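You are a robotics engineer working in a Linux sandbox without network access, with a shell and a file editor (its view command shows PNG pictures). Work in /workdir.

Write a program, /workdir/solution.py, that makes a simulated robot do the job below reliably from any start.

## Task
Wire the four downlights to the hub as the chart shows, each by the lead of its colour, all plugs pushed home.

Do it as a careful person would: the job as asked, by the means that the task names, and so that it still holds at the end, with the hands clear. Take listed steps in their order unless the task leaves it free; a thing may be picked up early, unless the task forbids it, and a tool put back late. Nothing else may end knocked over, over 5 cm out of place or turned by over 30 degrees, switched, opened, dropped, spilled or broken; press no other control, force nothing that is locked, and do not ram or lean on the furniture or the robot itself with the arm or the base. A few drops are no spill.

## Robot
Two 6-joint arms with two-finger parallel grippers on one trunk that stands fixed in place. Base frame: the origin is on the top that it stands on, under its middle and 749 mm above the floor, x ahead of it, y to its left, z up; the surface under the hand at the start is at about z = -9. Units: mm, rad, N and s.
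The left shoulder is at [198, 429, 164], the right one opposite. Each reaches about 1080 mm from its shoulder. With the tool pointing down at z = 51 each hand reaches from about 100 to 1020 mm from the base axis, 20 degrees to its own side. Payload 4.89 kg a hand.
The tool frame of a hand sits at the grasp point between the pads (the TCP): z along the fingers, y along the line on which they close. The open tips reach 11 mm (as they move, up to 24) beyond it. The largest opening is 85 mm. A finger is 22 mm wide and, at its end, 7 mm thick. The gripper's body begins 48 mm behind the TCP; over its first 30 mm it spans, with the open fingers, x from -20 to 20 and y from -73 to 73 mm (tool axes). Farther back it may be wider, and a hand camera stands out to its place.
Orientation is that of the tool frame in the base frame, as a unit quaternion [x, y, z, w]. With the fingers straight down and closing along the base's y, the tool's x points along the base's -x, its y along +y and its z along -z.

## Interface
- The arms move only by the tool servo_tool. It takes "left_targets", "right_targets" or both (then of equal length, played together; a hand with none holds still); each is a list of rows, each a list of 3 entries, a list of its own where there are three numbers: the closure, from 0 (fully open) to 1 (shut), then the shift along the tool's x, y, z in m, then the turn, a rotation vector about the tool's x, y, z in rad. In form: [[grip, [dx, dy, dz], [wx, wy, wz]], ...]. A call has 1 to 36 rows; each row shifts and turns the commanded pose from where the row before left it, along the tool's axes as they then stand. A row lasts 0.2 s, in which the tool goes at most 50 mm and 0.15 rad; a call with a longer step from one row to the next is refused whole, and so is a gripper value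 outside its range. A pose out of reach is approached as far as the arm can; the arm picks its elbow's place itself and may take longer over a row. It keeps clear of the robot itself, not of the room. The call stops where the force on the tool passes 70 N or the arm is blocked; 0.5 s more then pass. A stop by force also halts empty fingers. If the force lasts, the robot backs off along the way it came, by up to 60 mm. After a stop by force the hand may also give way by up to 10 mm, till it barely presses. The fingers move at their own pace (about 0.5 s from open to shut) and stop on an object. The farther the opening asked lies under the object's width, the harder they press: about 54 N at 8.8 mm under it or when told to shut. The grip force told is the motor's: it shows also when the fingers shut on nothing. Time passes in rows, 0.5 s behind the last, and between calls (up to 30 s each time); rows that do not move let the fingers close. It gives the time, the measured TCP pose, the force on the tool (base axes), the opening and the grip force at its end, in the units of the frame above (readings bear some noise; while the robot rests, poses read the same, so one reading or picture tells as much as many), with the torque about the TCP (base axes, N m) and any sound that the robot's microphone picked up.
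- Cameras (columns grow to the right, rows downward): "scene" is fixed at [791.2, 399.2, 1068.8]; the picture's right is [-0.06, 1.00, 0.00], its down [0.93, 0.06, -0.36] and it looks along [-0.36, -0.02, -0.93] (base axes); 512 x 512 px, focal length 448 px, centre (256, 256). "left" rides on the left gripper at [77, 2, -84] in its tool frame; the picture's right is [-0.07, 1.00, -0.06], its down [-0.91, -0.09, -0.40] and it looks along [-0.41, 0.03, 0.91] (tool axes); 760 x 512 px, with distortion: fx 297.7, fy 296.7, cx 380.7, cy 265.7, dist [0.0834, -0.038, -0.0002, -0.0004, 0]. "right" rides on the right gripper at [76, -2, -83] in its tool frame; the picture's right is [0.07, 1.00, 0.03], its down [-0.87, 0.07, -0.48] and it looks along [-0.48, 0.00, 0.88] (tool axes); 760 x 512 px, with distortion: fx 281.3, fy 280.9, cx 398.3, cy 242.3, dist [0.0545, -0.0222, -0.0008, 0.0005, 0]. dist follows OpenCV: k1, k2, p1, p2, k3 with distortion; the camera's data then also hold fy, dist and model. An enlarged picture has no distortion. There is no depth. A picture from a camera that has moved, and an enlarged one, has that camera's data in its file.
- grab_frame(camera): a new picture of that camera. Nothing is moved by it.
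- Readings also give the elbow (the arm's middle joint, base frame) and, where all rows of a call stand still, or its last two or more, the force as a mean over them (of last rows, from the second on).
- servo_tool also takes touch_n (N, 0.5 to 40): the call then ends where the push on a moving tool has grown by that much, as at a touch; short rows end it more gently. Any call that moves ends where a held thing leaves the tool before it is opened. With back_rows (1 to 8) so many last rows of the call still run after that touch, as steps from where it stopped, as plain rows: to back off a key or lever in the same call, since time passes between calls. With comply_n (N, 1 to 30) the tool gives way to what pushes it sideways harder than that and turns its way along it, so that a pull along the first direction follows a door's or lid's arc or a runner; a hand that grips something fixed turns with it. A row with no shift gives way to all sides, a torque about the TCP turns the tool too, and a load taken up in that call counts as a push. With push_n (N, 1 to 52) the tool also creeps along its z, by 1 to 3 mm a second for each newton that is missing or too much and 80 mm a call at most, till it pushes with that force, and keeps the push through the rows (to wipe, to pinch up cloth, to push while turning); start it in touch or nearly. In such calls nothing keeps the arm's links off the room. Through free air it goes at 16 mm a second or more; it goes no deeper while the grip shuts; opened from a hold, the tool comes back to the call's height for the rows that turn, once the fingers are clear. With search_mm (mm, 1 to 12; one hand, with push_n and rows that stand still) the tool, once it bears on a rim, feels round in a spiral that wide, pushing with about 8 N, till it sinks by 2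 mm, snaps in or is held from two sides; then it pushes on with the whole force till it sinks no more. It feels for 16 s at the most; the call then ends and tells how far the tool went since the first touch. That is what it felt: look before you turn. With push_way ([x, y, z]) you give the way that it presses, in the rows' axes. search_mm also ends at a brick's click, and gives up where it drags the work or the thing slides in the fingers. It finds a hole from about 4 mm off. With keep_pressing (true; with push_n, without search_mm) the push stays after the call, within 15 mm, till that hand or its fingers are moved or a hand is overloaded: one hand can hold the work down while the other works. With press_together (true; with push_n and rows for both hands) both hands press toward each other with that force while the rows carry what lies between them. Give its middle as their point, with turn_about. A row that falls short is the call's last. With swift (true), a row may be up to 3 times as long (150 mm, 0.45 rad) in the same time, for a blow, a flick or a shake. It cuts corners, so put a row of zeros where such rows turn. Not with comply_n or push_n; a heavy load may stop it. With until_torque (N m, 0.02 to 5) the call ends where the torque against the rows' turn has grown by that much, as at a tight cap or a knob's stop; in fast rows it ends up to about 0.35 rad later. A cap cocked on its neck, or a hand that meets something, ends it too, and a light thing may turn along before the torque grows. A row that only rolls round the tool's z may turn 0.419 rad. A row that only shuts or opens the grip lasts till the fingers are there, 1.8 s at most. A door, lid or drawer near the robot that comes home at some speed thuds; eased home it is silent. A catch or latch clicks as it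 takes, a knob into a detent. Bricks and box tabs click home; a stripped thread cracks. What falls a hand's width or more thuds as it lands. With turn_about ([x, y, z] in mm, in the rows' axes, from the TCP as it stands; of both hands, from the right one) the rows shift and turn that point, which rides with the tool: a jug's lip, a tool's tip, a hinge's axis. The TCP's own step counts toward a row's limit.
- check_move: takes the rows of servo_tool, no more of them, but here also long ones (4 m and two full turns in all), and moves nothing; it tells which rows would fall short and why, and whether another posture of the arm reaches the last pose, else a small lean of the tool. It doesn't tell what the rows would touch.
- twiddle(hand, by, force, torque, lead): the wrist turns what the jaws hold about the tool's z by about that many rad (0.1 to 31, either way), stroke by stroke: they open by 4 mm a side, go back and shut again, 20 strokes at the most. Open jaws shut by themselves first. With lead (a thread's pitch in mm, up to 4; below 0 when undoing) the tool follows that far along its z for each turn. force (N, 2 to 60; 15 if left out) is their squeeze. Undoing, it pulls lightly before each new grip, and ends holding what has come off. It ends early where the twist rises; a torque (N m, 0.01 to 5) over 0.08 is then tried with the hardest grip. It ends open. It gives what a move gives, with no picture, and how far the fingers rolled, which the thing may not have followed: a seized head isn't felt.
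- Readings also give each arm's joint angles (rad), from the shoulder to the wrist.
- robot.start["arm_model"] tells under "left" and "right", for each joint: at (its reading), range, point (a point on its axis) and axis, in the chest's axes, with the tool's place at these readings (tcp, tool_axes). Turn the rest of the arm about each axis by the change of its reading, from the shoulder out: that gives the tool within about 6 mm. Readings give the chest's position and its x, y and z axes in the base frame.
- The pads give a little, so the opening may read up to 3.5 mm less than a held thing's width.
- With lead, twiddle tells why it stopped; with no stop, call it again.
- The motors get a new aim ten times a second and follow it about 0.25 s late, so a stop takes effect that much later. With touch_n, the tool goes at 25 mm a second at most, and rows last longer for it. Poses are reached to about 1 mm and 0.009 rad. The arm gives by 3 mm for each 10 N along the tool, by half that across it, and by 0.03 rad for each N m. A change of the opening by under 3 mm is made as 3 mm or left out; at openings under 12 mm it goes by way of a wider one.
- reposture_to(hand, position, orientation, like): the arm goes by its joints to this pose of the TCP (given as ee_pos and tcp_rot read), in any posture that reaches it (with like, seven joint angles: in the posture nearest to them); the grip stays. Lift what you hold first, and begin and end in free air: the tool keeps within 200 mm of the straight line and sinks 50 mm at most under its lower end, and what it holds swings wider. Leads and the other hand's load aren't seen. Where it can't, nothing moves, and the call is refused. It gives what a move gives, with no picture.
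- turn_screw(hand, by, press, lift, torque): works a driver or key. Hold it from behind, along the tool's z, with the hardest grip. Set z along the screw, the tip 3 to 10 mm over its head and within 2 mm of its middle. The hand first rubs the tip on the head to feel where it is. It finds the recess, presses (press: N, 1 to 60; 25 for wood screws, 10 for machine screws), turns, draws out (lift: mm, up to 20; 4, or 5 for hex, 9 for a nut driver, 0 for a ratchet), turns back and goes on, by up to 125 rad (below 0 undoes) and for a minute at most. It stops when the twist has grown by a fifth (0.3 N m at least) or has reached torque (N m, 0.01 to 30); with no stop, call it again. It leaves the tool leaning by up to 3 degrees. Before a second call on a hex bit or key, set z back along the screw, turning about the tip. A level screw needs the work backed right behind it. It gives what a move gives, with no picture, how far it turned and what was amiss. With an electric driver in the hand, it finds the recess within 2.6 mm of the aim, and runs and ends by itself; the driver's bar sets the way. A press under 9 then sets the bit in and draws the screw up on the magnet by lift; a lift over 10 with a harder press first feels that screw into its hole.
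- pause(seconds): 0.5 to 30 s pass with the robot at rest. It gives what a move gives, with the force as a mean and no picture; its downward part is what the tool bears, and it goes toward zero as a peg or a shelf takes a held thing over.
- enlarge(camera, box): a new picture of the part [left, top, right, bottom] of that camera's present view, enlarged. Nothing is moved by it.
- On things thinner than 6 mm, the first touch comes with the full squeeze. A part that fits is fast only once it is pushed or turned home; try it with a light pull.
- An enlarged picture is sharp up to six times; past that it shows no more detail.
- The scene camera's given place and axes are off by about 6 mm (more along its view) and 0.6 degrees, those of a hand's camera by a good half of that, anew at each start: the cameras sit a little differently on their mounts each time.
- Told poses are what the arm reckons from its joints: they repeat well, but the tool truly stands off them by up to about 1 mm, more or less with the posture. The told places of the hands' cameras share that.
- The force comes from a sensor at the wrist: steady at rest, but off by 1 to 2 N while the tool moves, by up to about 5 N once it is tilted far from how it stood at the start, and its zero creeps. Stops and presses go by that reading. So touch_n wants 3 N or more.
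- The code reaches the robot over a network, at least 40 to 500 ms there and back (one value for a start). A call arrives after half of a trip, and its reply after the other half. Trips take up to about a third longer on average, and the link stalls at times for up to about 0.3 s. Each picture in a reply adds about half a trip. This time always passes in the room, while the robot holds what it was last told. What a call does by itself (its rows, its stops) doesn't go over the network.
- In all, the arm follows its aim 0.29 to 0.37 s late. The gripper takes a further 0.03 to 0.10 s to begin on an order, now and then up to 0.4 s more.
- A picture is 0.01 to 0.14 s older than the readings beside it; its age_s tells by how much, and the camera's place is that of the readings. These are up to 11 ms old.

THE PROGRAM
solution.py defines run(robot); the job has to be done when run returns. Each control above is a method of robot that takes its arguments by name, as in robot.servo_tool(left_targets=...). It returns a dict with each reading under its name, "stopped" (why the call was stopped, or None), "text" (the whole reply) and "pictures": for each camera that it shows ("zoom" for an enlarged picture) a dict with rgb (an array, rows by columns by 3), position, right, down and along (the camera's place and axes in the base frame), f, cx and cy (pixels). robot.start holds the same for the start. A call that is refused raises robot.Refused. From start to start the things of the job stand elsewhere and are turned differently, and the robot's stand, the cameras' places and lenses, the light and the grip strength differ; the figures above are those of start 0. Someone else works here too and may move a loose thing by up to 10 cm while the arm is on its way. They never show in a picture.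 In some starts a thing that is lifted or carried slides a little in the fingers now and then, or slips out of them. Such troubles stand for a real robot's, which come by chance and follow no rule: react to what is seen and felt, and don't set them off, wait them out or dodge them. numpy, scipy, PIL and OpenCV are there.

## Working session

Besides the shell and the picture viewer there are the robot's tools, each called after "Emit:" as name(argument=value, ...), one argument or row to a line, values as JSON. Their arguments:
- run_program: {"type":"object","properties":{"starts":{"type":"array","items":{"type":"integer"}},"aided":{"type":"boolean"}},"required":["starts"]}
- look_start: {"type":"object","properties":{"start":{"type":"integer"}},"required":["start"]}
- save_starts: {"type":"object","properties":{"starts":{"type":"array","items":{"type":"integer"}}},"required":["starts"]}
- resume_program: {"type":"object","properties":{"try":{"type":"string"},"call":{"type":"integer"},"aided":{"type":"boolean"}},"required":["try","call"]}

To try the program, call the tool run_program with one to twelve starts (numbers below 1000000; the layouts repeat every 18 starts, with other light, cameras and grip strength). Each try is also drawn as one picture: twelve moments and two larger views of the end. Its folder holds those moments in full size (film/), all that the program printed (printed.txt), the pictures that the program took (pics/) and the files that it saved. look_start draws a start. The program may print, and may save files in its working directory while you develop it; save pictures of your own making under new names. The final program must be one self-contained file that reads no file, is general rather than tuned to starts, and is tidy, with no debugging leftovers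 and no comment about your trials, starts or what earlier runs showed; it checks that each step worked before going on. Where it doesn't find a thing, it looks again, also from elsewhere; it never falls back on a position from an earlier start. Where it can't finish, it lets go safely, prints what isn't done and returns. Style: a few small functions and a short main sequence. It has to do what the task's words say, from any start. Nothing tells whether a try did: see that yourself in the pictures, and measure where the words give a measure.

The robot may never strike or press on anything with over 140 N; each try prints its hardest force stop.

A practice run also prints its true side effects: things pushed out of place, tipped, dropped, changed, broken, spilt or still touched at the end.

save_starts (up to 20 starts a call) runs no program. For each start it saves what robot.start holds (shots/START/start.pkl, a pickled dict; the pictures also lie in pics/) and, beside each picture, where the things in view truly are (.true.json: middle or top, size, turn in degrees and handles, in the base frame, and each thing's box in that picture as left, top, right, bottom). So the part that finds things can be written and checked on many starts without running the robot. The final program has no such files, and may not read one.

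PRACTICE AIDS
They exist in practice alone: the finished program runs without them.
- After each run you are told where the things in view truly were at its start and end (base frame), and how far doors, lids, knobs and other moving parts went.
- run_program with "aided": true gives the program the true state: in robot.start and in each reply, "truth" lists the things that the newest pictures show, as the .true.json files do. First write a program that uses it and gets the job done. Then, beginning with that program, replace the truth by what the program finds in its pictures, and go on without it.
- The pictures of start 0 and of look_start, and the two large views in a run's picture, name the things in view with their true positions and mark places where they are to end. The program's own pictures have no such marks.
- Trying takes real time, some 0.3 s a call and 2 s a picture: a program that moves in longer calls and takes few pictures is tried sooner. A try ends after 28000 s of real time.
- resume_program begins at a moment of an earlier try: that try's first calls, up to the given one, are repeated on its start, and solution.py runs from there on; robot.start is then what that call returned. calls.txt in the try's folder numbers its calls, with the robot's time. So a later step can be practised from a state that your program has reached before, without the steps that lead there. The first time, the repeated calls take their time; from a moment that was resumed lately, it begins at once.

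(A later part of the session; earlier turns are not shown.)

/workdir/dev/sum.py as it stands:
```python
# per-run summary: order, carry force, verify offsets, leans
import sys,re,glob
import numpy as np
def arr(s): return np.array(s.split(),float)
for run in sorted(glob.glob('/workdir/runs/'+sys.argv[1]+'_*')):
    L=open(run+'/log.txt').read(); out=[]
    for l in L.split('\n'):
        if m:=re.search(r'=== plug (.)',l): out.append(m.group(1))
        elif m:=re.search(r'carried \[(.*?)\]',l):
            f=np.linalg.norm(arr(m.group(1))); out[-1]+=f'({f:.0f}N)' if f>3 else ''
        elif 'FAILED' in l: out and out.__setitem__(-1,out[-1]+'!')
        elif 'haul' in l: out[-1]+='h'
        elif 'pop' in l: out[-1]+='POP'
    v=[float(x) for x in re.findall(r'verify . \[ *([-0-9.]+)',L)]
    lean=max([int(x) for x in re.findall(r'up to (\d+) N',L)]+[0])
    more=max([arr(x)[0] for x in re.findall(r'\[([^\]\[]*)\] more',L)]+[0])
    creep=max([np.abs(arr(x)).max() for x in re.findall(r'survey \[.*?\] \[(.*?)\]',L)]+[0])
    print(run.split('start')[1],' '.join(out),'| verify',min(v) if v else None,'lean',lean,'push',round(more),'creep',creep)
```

Emit:
run_program(
  starts=[181,189,195,196,187,193,194,190,184,186,197,192],
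  aided=true,
)

```text
start 181: the program ran to its end; ended at 497 s after 257 calls; force stops 0; side effects: none; picture: runs/021_start181/film.png
truly, at the start (base frame, mm): blue lead middle [555.0, 335.0, 8.0]; blue plug middle [676.0, 187.0, 11.0], turned -56.0 degrees; blue plug middle [410.0, 446.0, 11.0], turned 22.0 degrees; yellow lead middle [549.0, 355.0, 11.0]; yellow plug middle [697.0, 278.0, 11.0], turned 49.0 degrees; yellow plug middle [463.0, 515.0, 11.0], turned 67.0 degrees; red lead middle [563.0, 350.0, 8.0]; red plug middle [711.0, 243.0, 11.0], turned 21.0 degrees; red plug middle [429.0, 485.0, 11.0], turned -36.0 degrees; green lead middle [481.0, 349.0, 8.0]; green plug middle [565.0, 195.0, 11.0], turned -98.0 degrees; green plug middle [314.0, 413.0, 11.0], turned 14.0 degrees; wiring chart middle [272.0, 10.0, 120.0], turned 130.0 degrees; downlight board middle [467.0, 290.0, 26.0], turned 134.0 degrees
truly, at the end (base frame, mm): blue lead middle [544.0, 288.0, 22.0]; blue plug middle [542.0, 171.0, 34.0], turned -147.0 degrees; blue plug middle [489.0, 226.0, 34.0], turned -54.0 degrees; yellow lead middle [560.0, 254.0, 30.0]; yellow plug middle [604.0, 108.0, 34.0], turned -46.0 degrees; yellow plug middle [461.0, 256.0, 34.0], turned 84.0 degrees; red lead middle [436.0, 384.0, 30.0]; red plug middle [434.0, 285.0, 34.0], turned -45.0 degrees; red plug middle [291.0, 433.0, 34.0], turned -47.0 degrees; green lead middle [465.0, 376.0, 20.0]; green plug middle [405.0, 314.0, 34.0], turned 2.0 degrees; green plug middle [353.0, 369.0, 34.0], turned 134.0 degrees; downlight board middle [467.0, 289.0, 26.0], turned 134.0 degrees
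All eight plugs are home.

start 189: the program ran to its end; ended at 464 s after 251 calls; force stops 0; side effects: none; picture: runs/021_start189/film.png
truly, at the start (base frame, mm): blue lead middle [547.0, 357.0, 11.0]; blue plug middle [680.0, 223.0, 13.0], turned -84.0 degrees; blue plug middle [418.0, 487.0, 13.0], turned -129.0 degrees; yellow lead middle [557.0, 433.0, 11.0]; yellow plug middle [664.0, 273.0, 13.0], turned -159.0 degrees; yellow plug middle [429.0, 576.0, 13.0], turned -11.0 degrees; red lead middle [581.0, 430.0, 12.0]; red plug middle [700.0, 299.0, 13.0], turned 11.0 degrees; red plug middle [450.0, 513.0, 13.0], turned 152.0 degrees; green lead middle [479.0, 337.0, 11.0]; green plug middle [594.0, 219.0, 13.0], turned -59.0 degrees; green plug middle [318.0, 436.0, 13.0], turned -17.0 degrees; wiring chart middle [251.0, 64.0, 122.0], turned 149.0 degrees; downlight board middle [472.0, 319.0, 29.0], turned 136.0 degrees
truly, at the end (base frame, mm): blue lead middle [568.0, 318.0, 22.0]; blue plug middle [551.0, 204.0, 36.0], turned -122.0 degrees; blue plug middle [497.0, 257.0, 36.0], turned -27.0 degrees; yellow lead middle [591.0, 286.0, 26.0]; yellow plug middle [615.0, 142.0, 36.0], turned -53.0 degrees; yellow plug middle [468.0, 285.0, 36.0], turned -82.0 degrees; red lead middle [430.0, 451.0, 30.0]; red plug middle [439.0, 313.0, 36.0], turned 173.0 degrees; red plug middle [292.0, 455.0, 36.0], turned 136.0 degrees; green lead middle [459.0, 438.0, 24.0]; green plug middle [410.0, 341.0, 36.0], turned 176.0 degrees; green plug middle [356.0, 393.0, 36.0], turned 136.0 degrees; downlight board middle [472.0, 318.0, 29.0], turned 136.0 degrees
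All eight plugs are home.

start 195: the program ran to its end; ended at 497 s after 252 calls; force stops 0; side effects: none; picture: runs/021_start195/film.png
truly, at the start (base frame, mm): blue lead middle [521.0, 264.0, 7.0]; blue plug middle [629.0, 147.0, 10.0], turned 79.0 degrees; blue plug middle [439.0, 385.0, 10.0], turned 167.0 degrees; yellow lead middle [558.0, 349.0, 7.0]; yellow plug middle [680.0, 207.0, 10.0], turned -13.0 degrees; yellow plug middle [442.0, 485.0, 10.0], turned 52.0 degrees; red lead middle [544.0, 312.0, 8.0]; red plug middle [667.0, 164.0, 10.0], turned -50.0 degrees; red plug middle [421.0, 460.0, 10.0], turned -51.0 degrees; green lead middle [455.0, 265.0, 7.0]; green plug middle [593.0, 138.0, 10.0], turned -27.0 degrees; green plug middle [327.0, 400.0, 10.0], turned 71.0 degrees; wiring chart middle [243.0, -10.0, 115.0], turned 127.0 degrees; downlight board middle [453.0, 250.0, 25.0], turned 130.0 degrees
truly, at the end (base frame, mm): blue lead middle [533.0, 240.0, 19.0]; blue plug middle [516.0, 134.0, 32.0], turned -145.0 degrees; blue plug middle [471.0, 189.0, 32.0], turned -76.0 degrees; yellow lead middle [556.0, 216.0, 27.0]; yellow plug middle [570.0, 70.0, 32.0], turned 131.0 degrees; yellow plug middle [446.0, 219.0, 31.0], turned 50.0 degrees; red lead middle [438.0, 346.0, 25.0]; red plug middle [422.0, 248.0, 32.0], turned 130.0 degrees; red plug middle [298.0, 397.0, 32.0], turned 129.0 degrees; green lead middle [451.0, 322.0, 19.0]; green plug middle [397.0, 277.0, 32.0], turned -49.0 degrees; green plug middle [351.0, 333.0, 32.0], turned 90.0 degrees; downlight board middle [454.0, 250.0, 25.0], turned 130.0 degrees
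All eight plugs are home.

start 196: the program ran to its end; ended at 514 s after 265 calls; force stops 0; side effects: none; picture: runs/021_start196/film.png
truly, at the start (base frame, mm): blue lead middle [550.0, 352.0, 13.0]; blue plug middle [667.0, 221.0, 16.0], turned -8.0 degrees; blue plug middle [407.0, 448.0, 16.0], turned -124.0 degrees; yellow lead middle [554.0, 422.0, 13.0]; yellow plug middle [694.0, 294.0, 16.0], turned -39.0 degrees; yellow plug middle [438.0, 563.0, 16.0], turned -121.0 degrees; red lead middle [560.0, 378.0, 13.0]; red plug middle [693.0, 242.0, 16.0], turned -72.0 degrees; red plug middle [423.0, 508.0, 16.0], turned -96.0 degrees; green lead middle [535.0, 417.0, 16.0]; green plug middle [575.0, 260.0, 16.0], turned -143.0 degrees; green plug middle [379.0, 472.0, 16.0], turned -174.0 degrees; wiring chart middle [277.0, 49.0, 124.0], turned 123.0 degrees; downlight board middle [471.0, 309.0, 30.0], turned 135.0 degrees
truly, at the end (base frame, mm): blue lead middle [554.0, 312.0, 24.0]; blue plug middle [545.0, 199.0, 37.0], turned -117.0 degrees; blue plug middle [494.0, 250.0, 38.0], turned -52.0 degrees; yellow lead middle [565.0, 279.0, 31.0]; yellow plug middle [605.0, 138.0, 38.0], turned -44.0 degrees; yellow plug middle [467.0, 277.0, 38.0], turned -52.0 degrees; red lead middle [446.0, 404.0, 29.0]; red plug middle [440.0, 304.0, 38.0], turned 118.0 degrees; red plug middle [301.0, 443.0, 38.0], turned 135.0 degrees; green lead middle [475.0, 391.0, 23.0]; green plug middle [413.0, 331.0, 37.0], turned -153.0 degrees; green plug middle [362.0, 383.0, 37.0], turned 66.0 degrees; downlight board middle [472.0, 309.0, 30.0], turned 135.0 degrees
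All eight plugs are home.

start 187: the program ran to its end; ended at 450 s after 252 calls; force stops 0; side effects: none; picture: runs/021_start187/film.png
truly, at the start (base frame, mm): blue lead middle [537.0, 278.0, 6.0]; blue plug middle [677.0, 158.0, 9.0], turned 128.0 degrees; blue plug middle [413.0, 407.0, 9.0], turned -178.0 degrees; yellow lead middle [552.0, 367.0, 6.0]; yellow plug middle [672.0, 252.0, 9.0], turned 131.0 degrees; yellow plug middle [432.0, 487.0, 9.0], turned 102.0 degrees; red lead middle [541.0, 308.0, 6.0]; red plug middle [684.0, 195.0, 9.0], turned 146.0 degrees; red plug middle [419.0, 442.0, 9.0], turned 152.0 degrees; green lead middle [478.0, 288.0, 6.0]; green plug middle [557.0, 139.0, 9.0], turned 46.0 degrees; green plug middle [329.0, 390.0, 9.0], turned 132.0 degrees; downlight board middle [469.0, 259.0, 23.0], turned 135.0 degrees; wiring chart middle [242.0, 53.0, 123.0], turned 126.0 degrees
truly, at the end (base frame, mm): blue lead middle [545.0, 257.0, 20.0]; blue plug middle [541.0, 153.0, 30.0], turned 27.0 degrees; blue plug middle [491.0, 203.0, 30.0], turned -45.0 degrees; yellow lead middle [564.0, 237.0, 26.0]; yellow plug middle [598.0, 96.0, 30.0], turned 136.0 degrees; yellow plug middle [465.0, 229.0, 30.0], turned 127.0 degrees; red lead middle [449.0, 345.0, 24.0]; red plug middle [440.0, 255.0, 31.0], turned -1.0 degrees; red plug middle [306.0, 387.0, 30.0], turned -45.0 degrees; green lead middle [468.0, 349.0, 25.0]; green plug middle [414.0, 280.0, 30.0], turned -45.0 degrees; green plug middle [364.0, 330.0, 30.0], turned 136.0 degrees; downlight board middle [470.0, 259.0, 23.0], turned 135.0 degrees
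All eight plugs are home.

start 193: the program ran to its end; ended at 621 s after 315 calls; force stops 0; side effects: none; picture: runs/021_start193/film.png
truly, at the start (base frame, mm): blue lead middle [615.0, 364.0, 13.0]; blue plug middle [751.0, 234.0, 16.0], turned 115.0 degrees; blue plug middle [462.0, 461.0, 16.0], turned 126.0 degrees; yellow lead middle [630.0, 404.0, 13.0]; yellow plug middle [777.0, 297.0, 16.0], turned 157.0 degrees; yellow plug middle [505.0, 536.0, 16.0], turned 173.0 degrees; red lead middle [623.0, 368.0, 16.0]; red plug middle [771.0, 252.0, 16.0], turned -159.0 degrees; red plug middle [504.0, 500.0, 18.0], turned 143.0 degrees; green lead middle [563.0, 350.0, 13.0]; green plug middle [638.0, 198.0, 16.0], turned 144.0 degrees; green plug middle [424.0, 470.0, 16.0], turned 169.0 degrees; wiring chart middle [316.0, 59.0, 128.0], turned 127.0 degrees; downlight board middle [546.0, 301.0, 30.0], turned 140.0 degrees
truly, at the end (base frame, mm): blue lead middle [625.0, 311.0, 27.0]; blue plug middle [627.0, 198.0, 37.0], turned -39.0 degrees; blue plug middle [572.0, 244.0, 38.0], turned -51.0 degrees; yellow lead middle [649.0, 285.0, 31.0]; yellow plug middle [692.0, 146.0, 37.0], turned 143.0 degrees; yellow plug middle [543.0, 267.0, 37.0], turned 73.0 degrees; red lead middle [509.0, 390.0, 30.0]; red plug middle [514.0, 291.0, 37.0], turned 140.0 degrees; red plug middle [365.0, 413.0, 38.0], turned -126.0 degrees; green lead middle [540.0, 377.0, 24.0]; green plug middle [485.0, 315.0, 38.0], turned 140.0 degrees; green plug middle [430.0, 360.0, 37.0], turned 141.0 degrees; downlight board middle [545.0, 299.0, 30.0], turned 141.0 degrees
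Trying again: the plug didn't go into socket 4
All eight plugs are home.

start 194: the program ran to its end; ended at 562 s after 281 calls; force stops 0; side effects: none; picture: runs/021_start194/film.png
truly, at the start (base frame, mm): blue lead middle [650.0, 320.0, 13.0]; blue plug middle [724.0, 160.0, 13.0], turned 78.0 degrees; blue plug middle [498.0, 398.0, 13.0], turned 90.0 degrees; yellow lead middle [618.0, 375.0, 12.0]; yellow plug middle [754.0, 244.0, 13.0], turned -31.0 degrees; yellow plug middle [496.0, 512.0, 13.0], turned 106.0 degrees; red lead middle [619.0, 337.0, 10.0]; red plug middle [749.0, 195.0, 13.0], turned -44.0 degrees; red plug middle [481.0, 464.0, 13.0], turned 5.0 degrees; green lead middle [537.0, 279.0, 10.0]; green plug middle [639.0, 133.0, 13.0], turned -31.0 degrees; green plug middle [408.0, 396.0, 13.0], turned 28.0 degrees; wiring chart middle [285.0, 51.0, 116.0], turned 138.0 degrees; downlight board middle [523.0, 262.0, 29.0], turned 134.0 degrees
truly, at the end (base frame, mm): blue lead middle [609.0, 259.0, 29.0]; blue plug middle [598.0, 144.0, 36.0], turned 135.0 degrees; blue plug middle [545.0, 200.0, 36.0], turned 92.0 degrees; yellow lead middle [616.0, 216.0, 33.0]; yellow plug middle [660.0, 79.0, 36.0], turned -46.0 degrees; yellow plug middle [518.0, 228.0, 36.0], turned -17.0 degrees; red lead middle [492.0, 356.0, 32.0]; red plug middle [490.0, 258.0, 37.0], turned -25.0 degrees; red plug middle [347.0, 407.0, 36.0], turned 128.0 degrees; green lead middle [526.0, 338.0, 25.0]; green plug middle [462.0, 287.0, 36.0], turned 121.0 degrees; green plug middle [409.0, 342.0, 36.0], turned 133.0 degrees; downlight board middle [523.0, 262.0, 29.0], turned 134.0 degrees
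Trying again: the red plug has slipped in the fingers
All eight plugs are home.

start 190: the program ran to its end; ended at 458 s after 257 calls; force stops 0; side effects: none; picture: runs/021_start190/film.png
truly, at the start (base frame, mm): blue lead middle [616.0, 349.0, 18.0]; blue plug middle [766.0, 238.0, 19.0], turned 155.0 degrees; blue plug middle [514.0, 500.0, 19.0], turned 167.0 degrees; yellow lead middle [643.0, 446.0, 19.0]; yellow plug middle [775.0, 329.0, 19.0], turned 16.0 degrees; yellow plug middle [546.0, 609.0, 19.0], turned -71.0 degrees; red lead middle [667.0, 389.0, 16.0]; red plug middle [794.0, 268.0, 19.0], turned 37.0 degrees; red plug middle [538.0, 512.0, 19.0], turned -5.0 degrees; green lead middle [581.0, 396.0, 16.0]; green plug middle [670.0, 254.0, 19.0], turned -96.0 degrees; green plug middle [476.0, 531.0, 19.0], turned -117.0 degrees; wiring chart middle [296.0, 141.0, 126.0], turned 123.0 degrees; downlight board middle [568.0, 351.0, 34.0], turned 131.0 degrees
truly, at the end (base frame, mm): blue lead middle [643.0, 343.0, 34.0]; blue plug middle [636.0, 233.0, 41.0], turned -121.0 degrees; blue plug middle [587.0, 289.0, 42.0], turned -80.0 degrees; yellow lead middle [672.0, 314.0, 39.0]; yellow plug middle [693.0, 167.0, 41.0], turned 132.0 degrees; yellow plug middle [561.0, 319.0, 41.0], turned 87.0 degrees; red lead middle [545.0, 443.0, 39.0]; red plug middle [535.0, 349.0, 42.0], turned -31.0 degrees; red plug middle [402.0, 501.0, 41.0], turned -49.0 degrees; green lead middle [564.0, 432.0, 33.0]; green plug middle [509.0, 379.0, 41.0], turned -56.0 degrees; green plug middle [460.0, 435.0, 41.0], turned 152.0 degrees; downlight board middle [568.0, 351.0, 34.0], turned 131.0 degrees
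All eight plugs are home.

start 184: the program ran to its end; ended at 608 s after 384 calls; force stops 0; side effects: none; picture: runs/021_start184/film.png
truly, at the start (base frame, mm): blue lead middle [494.0, 325.0, 13.0]; blue plug middle [634.0, 236.0, 15.0], turned 114.0 degrees; blue plug middle [345.0, 388.0, 15.0], turned -167.0 degrees; yellow lead middle [545.0, 394.0, 12.0]; yellow plug middle [685.0, 292.0, 15.0], turned 172.0 degrees; yellow plug middle [415.0, 512.0, 15.0], turned -165.0 degrees; red lead middle [543.0, 359.0, 12.0]; red plug middle [666.0, 245.0, 15.0], turned 87.0 degrees; red plug middle [405.0, 448.0, 15.0], turned -162.0 degrees; green lead middle [479.0, 306.0, 12.0]; green plug middle [619.0, 208.0, 15.0], turned 175.0 degrees; green plug middle [360.0, 434.0, 15.0], turned 157.0 degrees; wiring chart middle [269.0, 56.0, 122.0], turned 139.0 degrees; downlight board middle [475.0, 285.0, 28.0], turned 140.0 degrees
truly, at the end (base frame, mm): blue lead middle [521.0, 284.0, 24.0]; blue plug middle [549.0, 188.0, 35.0], turned -135.0 degrees; blue plug middle [498.0, 229.0, 35.0], turned -50.0 degrees; yellow lead middle [574.0, 274.0, 23.0]; yellow plug middle [610.0, 140.0, 35.0], turned -113.0 degrees; yellow plug middle [470.0, 251.0, 34.0], turned 47.0 degrees; red lead middle [437.0, 368.0, 21.0]; red plug middle [443.0, 273.0, 35.0], turned 10.0 degrees; red plug middle [303.0, 386.0, 36.0], turned -58.0 degrees; green lead middle [455.0, 328.0, 27.0]; green plug middle [415.0, 296.0, 35.0], turned -26.0 degrees; green plug middle [364.0, 337.0, 35.0], turned -38.0 degrees; downlight board middle [471.0, 281.0, 28.0], turned 141.0 degrees
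Trying again: the plug didn't go into socket D
Trying again: something is in the way of the red lead
Trying again: something is in the way of the red lead
Trying again: something is in the way of the red lead
Trying again: something is in the way of the red lead
Trying again: something is in the way of the red lead
Trying again: something is in the way of the red lead
Trying again: the red plug has to be taken anew
All eight plugs are home.

start 186: the program ran to its end; ended at 576 s after 280 calls; force stops 0; side effects: none; picture: runs/021_start186/film.png
truly, at the start (base frame, mm): blue lead middle [610.0, 402.0, 9.0]; blue plug middle [757.0, 275.0, 12.0], turned -37.0 degrees; blue plug middle [459.0, 523.0, 12.0], turned -33.0 degrees; yellow lead middle [613.0, 470.0, 12.0]; yellow plug middle [776.0, 378.0, 12.0], turned -120.0 degrees; yellow plug middle [482.0, 608.0, 12.0], turned -82.0 degrees; red lead middle [630.0, 443.0, 9.0]; red plug middle [757.0, 312.0, 12.0], turned -92.0 degrees; red plug middle [472.0, 548.0, 12.0], turned -72.0 degrees; green lead middle [569.0, 430.0, 11.0]; green plug middle [669.0, 294.0, 12.0], turned -110.0 degrees; green plug middle [400.0, 487.0, 12.0], turned -140.0 degrees; wiring chart middle [410.0, 55.0, 116.0], turned 137.0 degrees; downlight board middle [543.0, 354.0, 27.0], turned 140.0 degrees
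truly, at the end (base frame, mm): blue lead middle [609.0, 355.0, 27.0]; blue plug middle [624.0, 241.0, 35.0], turned 83.0 degrees; blue plug middle [564.0, 287.0, 35.0], turned -91.0 degrees; yellow lead middle [637.0, 328.0, 38.0]; yellow plug middle [694.0, 188.0, 35.0], turned -42.0 degrees; yellow plug middle [532.0, 312.0, 35.0], turned 138.0 degrees; red lead middle [491.0, 435.0, 37.0]; red plug middle [501.0, 336.0, 35.0], turned 123.0 degrees; red plug middle [338.0, 460.0, 35.0], turned 142.0 degrees; green lead middle [520.0, 422.0, 27.0]; green plug middle [468.0, 361.0, 35.0], turned -77.0 degrees; green plug middle [409.0, 406.0, 35.0], turned -180.0 degrees; downlight board middle [533.0, 345.0, 27.0], turned 142.0 degrees; wiring chart middle [410.0, 55.0, 116.0], turned 137.0 degrees
All eight plugs are home.

start 197: the program ran to its end; ended at 505 s after 264 calls; force stops 0; side effects: none; picture: runs/021_start197/film.png
truly, at the start (base frame, mm): blue lead middle [564.0, 248.0, 18.0]; blue plug middle [696.0, 142.0, 19.0], turned -161.0 degrees; blue plug middle [496.0, 374.0, 19.0], turned 172.0 degrees; yellow lead middle [616.0, 328.0, 17.0]; yellow plug middle [759.0, 201.0, 19.0], turned -19.0 degrees; yellow plug middle [512.0, 481.0, 19.0], turned -72.0 degrees; red lead middle [602.0, 284.0, 17.0]; red plug middle [756.0, 174.0, 19.0], turned 0.0 degrees; red plug middle [499.0, 439.0, 19.0], turned -107.0 degrees; green lead middle [535.0, 263.0, 16.0]; green plug middle [627.0, 109.0, 19.0], turned -76.0 degrees; green plug middle [402.0, 385.0, 19.0], turned -128.0 degrees; wiring chart middle [288.0, -2.0, 129.0], turned 119.0 degrees; downlight board middle [525.0, 239.0, 35.0], turned 129.0 degrees
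truly, at the end (base frame, mm): blue lead middle [584.0, 203.0, 33.0]; blue plug middle [592.0, 115.0, 42.0], turned -51.0 degrees; blue plug middle [543.0, 174.0, 42.0], turned -55.0 degrees; yellow lead middle [643.0, 190.0, 32.0]; yellow plug middle [649.0, 46.0, 42.0], turned -50.0 degrees; yellow plug middle [517.0, 206.0, 42.0], turned -23.0 degrees; red lead middle [500.0, 366.0, 28.0]; red plug middle [491.0, 238.0, 42.0], turned -162.0 degrees; red plug middle [359.0, 398.0, 42.0], turned 129.0 degrees; green lead middle [524.0, 293.0, 33.0]; green plug middle [465.0, 269.0, 42.0], turned -37.0 degrees; green plug middle [417.0, 328.0, 42.0], turned 128.0 degrees; downlight board middle [526.0, 239.0, 35.0], turned 129.0 degrees; wiring chart middle [288.0, -2.0, 129.0], turned 119.0 degrees
Trying again: the green plug has to be taken anew
All eight plugs are home.

start 192: the program ran to its end; ended at 429 s after 253 calls; force stops 0; side effects: none; picture: runs/021_start192/film.png
truly, at the start (base frame, mm): blue lead middle [606.0, 282.0, 13.0]; blue plug middle [729.0, 153.0, 15.0], turned 33.0 degrees; blue plug middle [478.0, 381.0, 16.0], turned -172.0 degrees; yellow lead middle [615.0, 340.0, 12.0]; yellow plug middle [750.0, 229.0, 15.0], turned 164.0 degrees; yellow plug middle [494.0, 472.0, 15.0], turned 167.0 degrees; red lead middle [610.0, 312.0, 12.0]; red plug middle [744.0, 187.0, 15.0], turned 125.0 degrees; red plug middle [476.0, 434.0, 15.0], turned -167.0 degrees; green lead middle [540.0, 260.0, 12.0]; green plug middle [649.0, 150.0, 15.0], turned 149.0 degrees; green plug middle [408.0, 365.0, 15.0], turned 171.0 degrees; wiring chart middle [280.0, 8.0, 127.0], turned 120.0 degrees; downlight board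 middle [533.0, 241.0, 29.0], turned 137.0 degrees
truly, at the end (base frame, mm): blue lead middle [617.0, 244.0, 30.0]; blue plug middle [604.0, 138.0, 35.0], turned -43.0 degrees; blue plug middle [554.0, 184.0, 36.0], turned -59.0 degrees; yellow lead middle [628.0, 223.0, 37.0]; yellow plug middle [662.0, 84.0, 35.0], turned -43.0 degrees; yellow plug middle [527.0, 208.0, 35.0], turned 38.0 degrees; red lead middle [507.0, 328.0, 34.0]; red plug middle [501.0, 232.0, 35.0], turned -41.0 degrees; red plug middle [365.0, 356.0, 35.0], turned -40.0 degrees; green lead middle [520.0, 307.0, 25.0]; green plug middle [474.0, 257.0, 35.0], turned -127.0 degrees; green plug middle [424.0, 303.0, 36.0], turned 39.0 degrees; downlight board middle [530.0, 238.0, 29.0], turned 138.0 degrees
All eight plugs are home.
```

```bash
cd /workdir && ls && export PYTHONPATH=dev:$PYTHONPATH && python dev/sum.py 021 2>&1 | head -100; wc -l src/*.py
```

```text
__pycache__
dev
pics
runs
shots
solution.py
src
src_v1
src_v2
src_v3
src_v4
src_v5
start0
v
181 2 4 1 3 B A C D | verify -0.29 lean 0 push 18 creep 0.52
184 2 1 4 3 B A C D! D! D! D! D! D! D! D! D | verify -1.25 lean 0 push 47 creep 5.21
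186 2 4 3 1 B A C D | verify -0.61 lean 0 push 40 creep 6.45
187 2 4 1 3 B A C D | verify -0.29 lean 0 push 23 creep 0.74
189 4 1 2 3 B A C D | verify -0.34 lean 0 push 18 creep 0.78
190 2 4 3 1 B A C D | verify -0.88 lean 0 push 23 creep 0.59
192 2 4 1 3 B A C D | verify -0.73 lean 0 push 22 creep 4.01
193 2 4! 1 3 4 B A C D | verify -0.44 lean 0 push 47 creep 5.61
194 2 4 1 3! 3 B C D Ah A | verify -0.75 lean 0 push 22 creep 0.51
195 2 4 1 3 B A C D | verify -1.15 lean 0 push 24 creep 0.64
196 2 4 1 3 B A C D | verify -0.63 lean 0 push 36 creep 0.66
197 2 4! 1 4 B A 3 C D | verify -0.64 lean 0 push 21 creep 0.65
   45 src/a_head.py
  213 src/b_view.py
   26 src/b_wchart.py
  107 src/c_plug.py
   89 src/d_grasp.py
  130 src/e_arm.py
  429 src/f_job.py
 1039 total
```

```bash
cd /workdir && cat src/f_job.py
```

```text
# ---------------------------------------------------------------- looking

class Lookout:
    """What is known of the board and its leads, and the looks that find it out."""

    def __init__(self, robot):
        self.robot = robot
        self.hand = Arm(robot, "left")
        self.eye = Eye(self.hand)
        self.board = self.hub_top = None
        self.lamp_marks = None  # where the overview showed the lamps when the board was measured
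        self.plan = None        # the newest overview
        self.chart = {}         # the colour for each socket
        self.home = set()       # the sockets whose plug is home

    def travel(self, pose, **options):
        """Take the empty hand to a pose, over the top of the fittings."""
        pose = self.hand.within_wrist(np.asarray(pose, float))
        clear = self.board.world([0, 0, HUB_TOP])[2] + FINGERTIP + 25
        way = [shifted(p, (clear - p[2]) * UP) for p in (self.hand.pose, pose) if p[2] < clear]
        if not self.hand.move(*way, pose, **options):
            raise Failed("the arm was stopped on its way")

    def look_from(self, position, yaw, pitch, points):
        self.travel(self.eye.pose_for(position, yaw, pitch))
        return self.eye.look(points)

    def overview(self, aside=0):
        """A view of the whole board from above."""
        board = self.board
        return self.look_from(board.world([40, aside, 460]), board.yaw + 180, -14,
                              board.world(grid([-150, 220], [-290, 290], [0, HUB_TOP])))

    def spot(self):
        """Find the board roughly, with the scene camera or else from over the table."""
        for place in (None, [450, 250], [500, 0], [450, 450]):
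            if place:
                self.hand.move(self.eye.pose_for([*place, 560], 220, -12))
            picture = enlarge(self.robot, "left" if place else "scene", np.array([[0, 0], [9999, 9999]]))
            board = spot_board(View(picture))
            log("spot", place, board and board_likeness(View(picture), board))  # DEV
            if board:
                return board
        raise Failed("the board is not to be seen")

    def feel_hub(self):
        """The height of the hub's top, by touch."""
        top = self.board.world([(HUB[0] + FACE_X) / 2, 20, HUB_TOP])
        self.travel([*top + (FINGERTIP + 30) * UP, self.board.yaw + 180, 0, 0], opening=12)
        if self.hand.shift(-55 * UP, step=2, touch_n=4):
            raise Failed("the hub is not where it seemed to be")
        return self.hand.measured[2] - FINGERTIP

    def measure_board(self):
        """Fix the board's place and the hand camera's mount from several views of the lamps."""
        board = self.board = self.spot()
        hub_top = self.hub_top or self.feel_hub()
        board.origin[2] = hub_top - HUB_TOP * board.scale
        views = []
        for y, yaw in ((-160, 180), (-160, 270), (-160, 110), (160, 90), (160, 180)):
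            pair = board.world(grid([-165, -60], [y - 100, y + 100], HUB_TOP))
            place = board.world([LAMPS[0, 0], y, HUB_TOP]) + turn(board.yaw + yaw) @ [35, 0, 150 if yaw == 180 else 190]
            views.append(self.look_from(place, board.yaw + yaw, 0, pair))
        views.append(self.overview())
        sightings = [(view.picture, see_lamps(view, board)) for view in views]
        log("lamps", [list(s[1]) for s in sightings])  # DEV
        self.board, self.eye.error = adjust(board, sightings, hub_top)
        self.eye.white = rim_colour(View(views[-1].picture, self.eye.error), self.board)
        view = self.overview()
        self.eye.vivid = vivid_against_board(view, self.board)
        self.hub_top, self.lamp_marks = hub_top, self.lamp_places(view)
        log_board(self)  # DEV

    def lamp_places(self, view):
        """Where the view shows the lamps, in the board's frame; NaN for those not found."""
        centres = [lens_centre(view, lamp, self.board.scale) for lamp in self.board.world(LAMPS)]
        return self.board.local(np.array([np.full(3, np.nan) if c is None else c for c in centres]))

    def read_chart(self):
        """The colour for each socket, from the chart that stands behind the board."""
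        board = self.board
        behind = board.world(grid([-290, -420], [-350, 350], [40, 240]))
        for place, yaw, pitch in (([-20, -20, 350], 180, -62), ([-60, -150, 330], 155, -62),
                                  ([-60, 100, 330], 195, -62), ([60, 0, 260], 180, -75)):
            chart = chart_colours(self.look_from(board.world(place), board.yaw + yaw, pitch, behind))
            if chart:
                return chart
        raise Failed("the chart can't be read")

    def survey(self):
        """Take a new overview, and follow the board where it has crept a little."""
        view, board = self.overview(), self.board
        now = self.lamp_places(view)
        seen = ~np.isnan(now + self.lamp_marks)[:, 0]
        was, now = self.lamp_marks[seen], now[seen]
        log("survey", seen, (now - was)[:, :2].ravel())  # DEV
        if seen.sum() < 3 or np.abs(now - was).max() > 12:
            self.lamp_marks = None
            raise Failed("the board has been moved")
        if np.abs(now - was).max() > 0.5:
            yaw = heading(now[-1] - now[0]) - heading(was[-1] - was[0])
            self.board = Frame(board.world(now.mean(0) - turn(yaw) @ was.mean(0)), board.yaw + yaw, board.scale)
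        self.plan = view

    def seat(self, socket, out=0.0):
        """A plug that is home in a socket, or that many mm out of it."""
        board = self.board
        place = board.world([FACE_X + BODY_HALF, SOCKET_Y[socket], SOCKET_Z]) + out * board.axes[:, 0]
        return Frame(place, board.yaw + 180, board.scale)

    def overhang(self, colour):
        """The place just before a cable runs over the board's edge, pointing along it, or None."""
        board, view = self.board, self.plan
        points = board.world(grid(np.arange(-20, 170), np.arange(-255, 255), 2)[:, :, 0])
        own, beyond = view.sample(view.colours, points)[..., COLOURS.index(colour)] > 0.5, beyond_edge(board, points)
        inner, outer = (points[own & (np.abs(beyond - offset) < 2)] for offset in (-14, 6))
        pairs = sorted(itertools.product(inner, outer), key=lambda pair: np.linalg.norm(pair[1] - pair[0]))
        return Frame(pairs[0][0], heading(pairs[0][1] - pairs[0][0]), board.scale) if pairs else None

    def is_loose(self, plug, view):
        """Whether a plug in a view is none of those that are home."""
        seats = [view.slide(self.seat(socket).origin, plug.origin[2]) for socket in self.home]
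        return all(np.linalg.norm(plug.origin - seat) > 9 for seat in seats)

    def loose_plugs(self, colour, count):
        """Up to so many loose plugs of a colour, from light A's side on.

        Doubtful ones count only if the lead's end can't be hanging over the edge.
        """
        board, view = self.board, self.plan
        points = board.origin + grid(np.arange(-110, 215), np.arange(-330, 330), BODY_SIDE)[:, :, 0] @ board.axes.T
        least = 0.68 if self.overhang(colour) else 0
        found = find_plugs(view, board, colour, points)
        log(" found", colour, [(board.local(p.origin)[:2].round().tolist(), round(wrap(p.yaw - board.yaw)), round(float(s), 2)) for p, s in found])  # DEV
        plugs = [plug for plug, score in found if score > least and self.is_loose(plug, view)]
        return sorted(plugs[:count], key=lambda plug: board.local(plug.origin)[1])

    def inspect(self, colour, plug):
        """A loose plug's exact pose from two close views, and the one from above."""
        board = self.board
        around = plug.world(grid([-55, 45], [-45, 45], [0, 25]))
        above = np.array([*plug.origin[:2], board.world([0, 0, HUB_TOP])[2] + 150])
        aside = 70 * plug.axes[:, 1] * np.sign(plug.axes[:, 1] @ board.axes[:, 0] + 1e-6)
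        side, top = (self.look_from(place, plug.yaw, -10, around) for place in (above + aside, above))
        found = find_plugs(top, board, colour, plug.origin + grid(np.arange(-45, 45), np.arange(-45, 45), 0)[:, :, 0])
        found = [(score - np.linalg.norm(seen.origin - plug.origin) / 50, seen)
                 for seen, score in found if self.is_loose(seen, top)]
        if not found:
            raise Failed(f"the {colour} plug has gone from its place")
        plug = max(found, key=lambda item: item[0])[1]
        guesses = [replace(plug, origin=top.slide(plug.origin, board.origin[2] + z)) for z in range(-6, 70, 2)]
        patch = grid(np.arange(-12, 13, 2), np.arange(-7, 8), 0)[:, :, 0]
        plug = max(guesses, key=lambda guess: evidence(side, board, colour, guess.world(patch))[0].sum())
        plug, misfit = fit_plug([side, top], board, colour, plug)
        log_plug("inspect", self, colour, plug, misfit)  # DEV
        if misfit > 0.3:
            raise Failed(f"the {colour} plug can't be made out")
        return plug, top

    def verify(self):
        """Look at each plug from close by, and strike out those that are not home."""
        board = self.board
        for group in ("CD", "1234", "AB"):
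            seats = np.array([self.seat(socket).origin for socket in group])
            around = seats[:, None] + grid([-45, 45], [-45, 45], 0).reshape(-1, 3) @ board.axes.T
            view = self.look_from(seats.mean(0) + board.axes @ [15, 0, 200], board.yaw + 180, -14, around)
            for socket in group:
                seat = self.seat(socket)
                plug, misfit = fit_plug([view], board, self.chart[socket], seat, (5, 1, 0.1, 2, 0.1, 0.1))
                log("verify", socket, seat.local(plug.origin), misfit)  # DEV
                if misfit > 0.3 or seat.local(plug.origin)[0] < -2:
                    self.home.discard(socket)


# ---------------------------------------------------------------- the job

class Job(Lookout):
    """The steps that bring the plugs into their sockets."""

    def __init__(self, robot):
        super().__init__(robot)
        self.holder = Holder(robot, "right")
        self.tries = Counter()  # for each socket
        self.tried = []         # where the fingers have grasped
        self.held = None        # the held plug, in the axes of the upright hand

    def raise_hands(self):
        """Both hands up, and the holding one out to its own side."""
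        for arm in (self.hand, self.holder):
            arm.shift(max(0, 360 - arm.pose[2]) * UP, opening=20)
        self.holder.move([560, -250, 340, self.holder.pose[3], 0, 0])

    def choose(self):
        """The next socket, and its plug or None where that is out of sight.

        The hub ends go first, so that the slack gathers in the middle, off the plugs still to be taken:
        a lead near the edge before it can fall, then the inner ones, so that they don't wind round the rest.
        On each side the outer light comes last, as its cable covers that side.
        A plug that is hard to get at waits, unless it lies under the sockets, where others would cover it.
        """
        choices = []
        for colour in COLOURS:
            sockets = [socket for socket in SOCKET_Y if self.chart[socket] == colour and socket not in self.home]
            plugs = self.loose_plugs(colour, len(sockets)) if sockets else []
            places = self.board.local(np.reshape([plug.origin for plug in plugs], (-1, 3)))
            if len(plugs) == 1 and places[0, 1] > 0:
                sockets.reverse()
            out = places[:, 0].mean() if len(plugs) == 2 and places[:, 0].max() < BOARD_HALF[0] else np.inf
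            for socket, plug in itertools.zip_longest(sockets, plugs):
                grasp = plug and plan_grasp(self.plan, self.board, colour, plug, self.hand, self.tried)
                rank = 5 + "BACD".index(socket) if socket.isalpha() else 2 + out / 50 if out < 122 else 0
                trouble = 0.3 * grasp.cost if grasp and grasp.firm else 8
                if plug and self.board.local(plug.origin)[0] < 0:
                    trouble = 0
                choices.append((rank + trouble + 1.5 * self.tries[socket], socket, plug))
        log("choices", sorted((round(float(c[0]), 1), c[1]) for c in choices))  # DEV
        return min(choices, key=lambda choice: choice[0])[1:]

    def close_on(self, colour, plug, view):
        """Shut the fingers on a lead's end as the view shows it; gives the grasp."""
        hand = self.hand
        grasp = plan_grasp(view, self.board, colour, plug, hand, self.tried)
        if not grasp:
            raise Failed(f"the fingers can't get at the {colour} lead")
        log("grasp", plug.local(grasp.pose[:3]), grasp.pose[3:] - [plug.yaw, 0, 0], grasp.opening, grasp.cost, grasp.firm)  # DEV
        self.tried.append(grasp.spot)
        down = tool_axes(grasp.pose)[:, 2]
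        self.travel(shifted(grasp.pose, -65 * down), opening=grasp.opening)
        hand.move(grasp.pose, touch_n=7)
        short = (grasp.pose - hand.measured)[:3] @ down
        log("down", short, hand.measured - grasp.pose, hand["wrist_force"], hand["grip_width"])  # DEV
        if short > 6:
            hand.shift(-30 * down)
            raise Failed(f"something is in the way of the {colour} lead")
        hand.grip(0)
        return grasp

    def pick(self, colour, plug):
        """Take a plug; tells whether the grasp is good enough to plug it in."""
        hand = self.hand
        plug, view = self.inspect(colour, plug)
        grasp = self.close_on(colour, plug, view)
        pose, diagonal = hand.measured, hand["grip_width"] / (2 * BODY_SIDE * plug.scale * np.sqrt(2))
        self.held = Frame((plug.origin - pose[:3]) @ turn(*pose[3:]) * [1, 0, 1], 0, plug.scale, plug.pitch - pose[4])
        if abs(plug.roll - pose[5]) > 15 and diagonal > 0.8:    # taken by two edges
            self.held.roll = np.sign(plug.roll - pose[5]) * (45 - np.degrees(np.arccos(min(1, diagonal))))
        if diagonal < 0.5:                                      # taken by the cable
            self.held = Frame(np.array([self.held.origin[0], 0, BODY_SIDE - 1 - FINGERTIP]), 0, plug.scale)
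        log("gripped", hand["grip_width"], self.held.origin, self.held.pitch, hand["wrist_force"])  # DEV
        return grasp.firm and self.holds_body()

    def holds_body(self):
        """Whether the fingers stand as far apart as the plug alone is wide."""
        width = 2 * BODY_SIDE * self.held.scale * np.abs(turn(0, 0, self.held.roll)[1]).sum()
        return abs(self.hand["grip_width"] - width) < 1.5

    def pose_with(self, plug):
        """The tool pose that brings the held plug to this place."""
        axes = plug.axes @ turn(0, -self.held.pitch)
        yaw, pitch, roll = Rotation.from_matrix(axes).as_euler("ZYX", degrees=True)
        return np.array([*plug.origin - axes @ self.held.origin, plug.yaw + wrap(yaw - plug.yaw), pitch, roll])

    def held_plug(self):
        pose = self.hand.measured
        return Frame(pose[:3] + turn(*pose[3:]) @ self.held.origin, pose[3], self.held.scale,
                     pose[4] + self.held.pitch, pose[5])

    def check_held(self, colour):
        """Look whether the plug still sits in the fingers so that it can be pushed home."""
        guess = self.held_plug()
        view = self.eye.look(guess.world(grid([-35, 30], [-22, 22], [-10, 10])))
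        plug, misfit = fit_plug([view], self.board, colour, guess, (3, 1, 2, 1, 5, 0.1), [FINGER_ZONE])
        slid, tipped = (plug.origin - guess.origin) @ guess.axes, abs(plug.pitch - guess.pitch)
        self.held.origin[0] += slid[0]
        nose = plug.world(grid(np.arange(BODY_HALF + 1, BODY_HALF + BARREL), 0, 2)[:, :, 0])
        hooked = np.delete(view.sample(view.colours, nose), COLOURS.index(colour), axis=-1).max(-1).sum()
        log_plug("held", self, colour, plug, misfit, slid, "hook", hooked, self.hand["grip_width"])  # DEV
        askew = misfit > 0.3 or np.linalg.norm(slid[1:]) > 3 or tipped > 10
        if askew or not -2.5 < self.held.origin[0] < 18 or not self.holds_body():
            raise Failed(f"the {colour} plug has slipped in the fingers")
        if hooked > 2.5:
            raise Failed(f"a cable hangs on the {colour} plug")

    def carry(self, socket):
        """Bring the held plug over the other leads to its socket, stopping if its cable catches."""
        board, plug = self.board, self.held_plug()
        x, y, z = board.local(plug.origin)
        goal = SOCKET_Y[socket]
        far = min(1, abs(y - goal) / 160)
        lifted, front = np.array([[x + 5 * (x < 0), y, max(z, 40)], [35 + 45 * far, goal, 55 + 40 * far]])
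        corners = board.world([lifted, [*(0.6 * lifted + 0.4 * front)[:2], front[2]], front, [10, goal, 60]])
        yaw = self.hand.within_wrist(self.pose_with(self.seat(socket)))[3]
        yaws = plug.yaw + (yaw - plug.yaw) * np.array([0, 0.4, 1, 1])
        if not self.hand.move(*[self.pose_with(Frame(*stop)) for stop in zip(corners, yaws)], step=20, touch_n=4):
            raise Failed(f"the plug didn't get to socket {socket}")
        log("carried", self.hand["wrist_force"] @ board.axes)  # DEV

    def push(self, home):
        """Push the held plug on towards this tool pose, giving way sideways; tells how far it stayed off."""
        hand, board = self.hand, self.board
        barrel = BARREL * board.scale
        hand.heard, rest, give = "", hand["wrist_force"], np.zeros(3)
        for out in np.arange(barrel - 1, -25, -2.5):
            hand.move(shifted(home, board.axes @ (give + [out, 0, 0])))
            force = (hand["wrist_force"] - rest) @ board.axes
            to_go = (hand.measured - home)[:3] @ board.axes[:, 0]
            log("  push", round(out, 1), (hand.measured - home)[:3] @ board.axes, force, hand.heard)  # DEV
            too_hard = np.linalg.norm(force) > np.interp(to_go, [4, barrel - 1.5], [52, 18])
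            if "snap" in hand.heard or too_hard or to_go < -6:
                break
            give += 0.1 * force * [0, 1, 2]
        if "snap" in hand.heard:
            hand.shift(-4 * board.axes[:, 0], step=2)
            log("  push", 0, (hand.measured - home)[:3] @ board.axes, (hand["wrist_force"] - rest) @ board.axes, "more")  # DEV
        hand.move(hand.measured)
        return to_go

    def insert(self, socket):
        """Push the held plug home while the board is held; if it misses the hole, aim higher and lower."""
        hand, board = self.hand, self.board
        rolled = [self.pose_with(replace(self.seat(socket), roll=roll)) for roll in (0, 8, -8, 16, -16)]
        home = hand.within_wrist(max(rolled, key=lambda pose: min(np.linalg.norm(hand.wrist(pose)), FOLDED)))
        before = shifted(home, (BARREL * board.scale + 5) * board.axes[:, 0])
        if not hand.move([*before[:2], hand.pose[2], *before[3:]], before, touch_n=8):
            raise Failed(f"something is in the way of socket {socket}")
        with self.holder.pressing(board, HOLD_SPOTS[socket]):
            for lift in (0, 2.5, -2.5):
                hand.move(shifted(before, lift * UP))
                to_go = self.push(shifted(home, lift * UP))
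                if "snap" in hand.heard:
                    self.home.add(socket)
                    return
                hand.move(shifted(before, lift * UP), step=5)
                if to_go < BARREL - 2:
                    break
        raise Failed(f"the plug didn't go into socket {socket}")

    def let_go(self):
        hand = self.hand
        hand.grip(hand["grip_width"] + 8)
        self.held = None
        hand.shift(-45 * tool_axes(hand.pose)[:, 2], step=15)

    def lay_down(self, colour):
        """Put the held plug on the board nearby, clear of the other leads."""
        hand, board, plug = self.hand, self.board, self.held_plug()
        points = board.world(grid(np.arange(20, 120, 2), np.arange(-210, 210, 2), BODY_SIDE)[:, :, 0])
        others = np.delete(self.plan.sample(self.plan.colours, points), COLOURS.index(colour), axis=-1)
        room = 2 * ndimage.distance_transform_edt(others.max(-1) < 0.2)
        score = np.minimum(room, 26) - 0.12 * np.linalg.norm(points[..., :2] - hand.pose[:2], axis=-1)
        place = Frame(points.reshape(-1, 3)[score.argmax()], plug.yaw)
        pose = hand.within_wrist(self.pose_with(place), unwind=False)
        away = shifted(hand.pose, board.axes @ [5, 0, max(0, 25 - board.local(plug.origin)[2])])
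        if hand.move(away, shifted(pose, 20 * UP), touch_n=3):
            hand.move(pose, touch_n=4)
        self.let_go()

    def haul(self, colour):
        """Draw a lead whose end lies or hangs beside the board back on to it, by its cable."""
        hand, board, place = self.hand, self.board, self.overhang(colour)
        if not place:
            raise Failed(f"a {colour} plug is not to be seen")
        self.close_on(colour, place, self.plan)
        way = board.world([10, np.clip(board.local(place.origin)[1], -120, 120), 2]) - place.origin
        end = hand.within_wrist(shifted(hand.pose, way * min(1, 150 / np.linalg.norm(way))), unwind=False)
        log("haul", board.local(place.origin), wrap(place.yaw - board.yaw), hand["grip_width"])  # DEV
        stops = ((hand.pose, 25), ((hand.pose + end) / 2, 90), (end, 110), (end, 35))
        hand.move(*[shifted(pose, lift * UP) for pose, lift in stops], step=20, touch_n=9)
        self.let_go()

    def plug_in(self, socket, plug):
        """Take a plug and push it home; where that fails, it is laid down again."""
        colour = self.chart[socket]
        try:
            if not self.pick(colour, plug):
                raise Failed(f"the {colour} plug has to be taken anew")
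            if np.linalg.norm(self.held_plug().origin - self.seat(socket, 5).origin) > 7:
                self.carry(socket)
                self.check_held(colour)
            self.insert(socket)
            self.let_go()
        finally:
            if self.held:
                self.lay_down(colour)

    def fill_a_socket(self):
        """Bring one more plug home, or at least within reach."""
        for aside in (0, 130, -130):
            if aside:
                self.plan = self.overview(aside)
            socket, plug = self.choose()
            if plug or self.overhang(self.chart[socket]):
                break
        log("=== plug", socket, self.chart[socket])  # DEV
        self.tries[socket] += 1
        if plug and (self.tries[socket] % 2 or beyond_edge(self.board, plug.origin) < 6):
            self.plug_in(socket, plug)
        else:
            self.haul(self.chart[socket])

    def next_step(self):
        """Do the next part of the job; tells whether all is done."""
        if self.lamp_marks is None:
            self.raise_hands()
            self.measure_board()
            self.holder.wait_beside(self.board)
        self.chart = self.chart or self.read_chart()
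        self.survey()
        if self.home != set(SOCKET_Y):
            self.fill_a_socket()
            return False
        self.verify()
        return self.home == set(SOCKET_Y)


def run(robot):
    job = Job(robot)
    for _ in range(30):
        try:
            if job.next_step():
                break
        except (Failed, robot.Refused) as trouble:
            print("Trying again:", trouble)
            log("FAILED", trouble)  # DEV
    job.raise_hands()
    missing = [socket for socket in SOCKET_Y if socket not in job.home]
    print(f"Not done: no plug is home in {', '.join(missing)}." if missing else "All eight plugs are home.")
```

```bash
cd /workdir && export PYTHONPATH=dev:$PYTHONPATH && ls runs | tail -14; grep -n "=== plug D" runs/021_start184/printed.txt | head; awk '/=== plug D/{f=1} f' runs/021_start184/printed.txt | cut -c1-190 | head -150
```

```text
019_start142
020_start127
021_start181
021_start184
021_start186
021_start187
021_start189
021_start190
021_start192
021_start193
021_start194
021_start195
021_start196
021_start197
```

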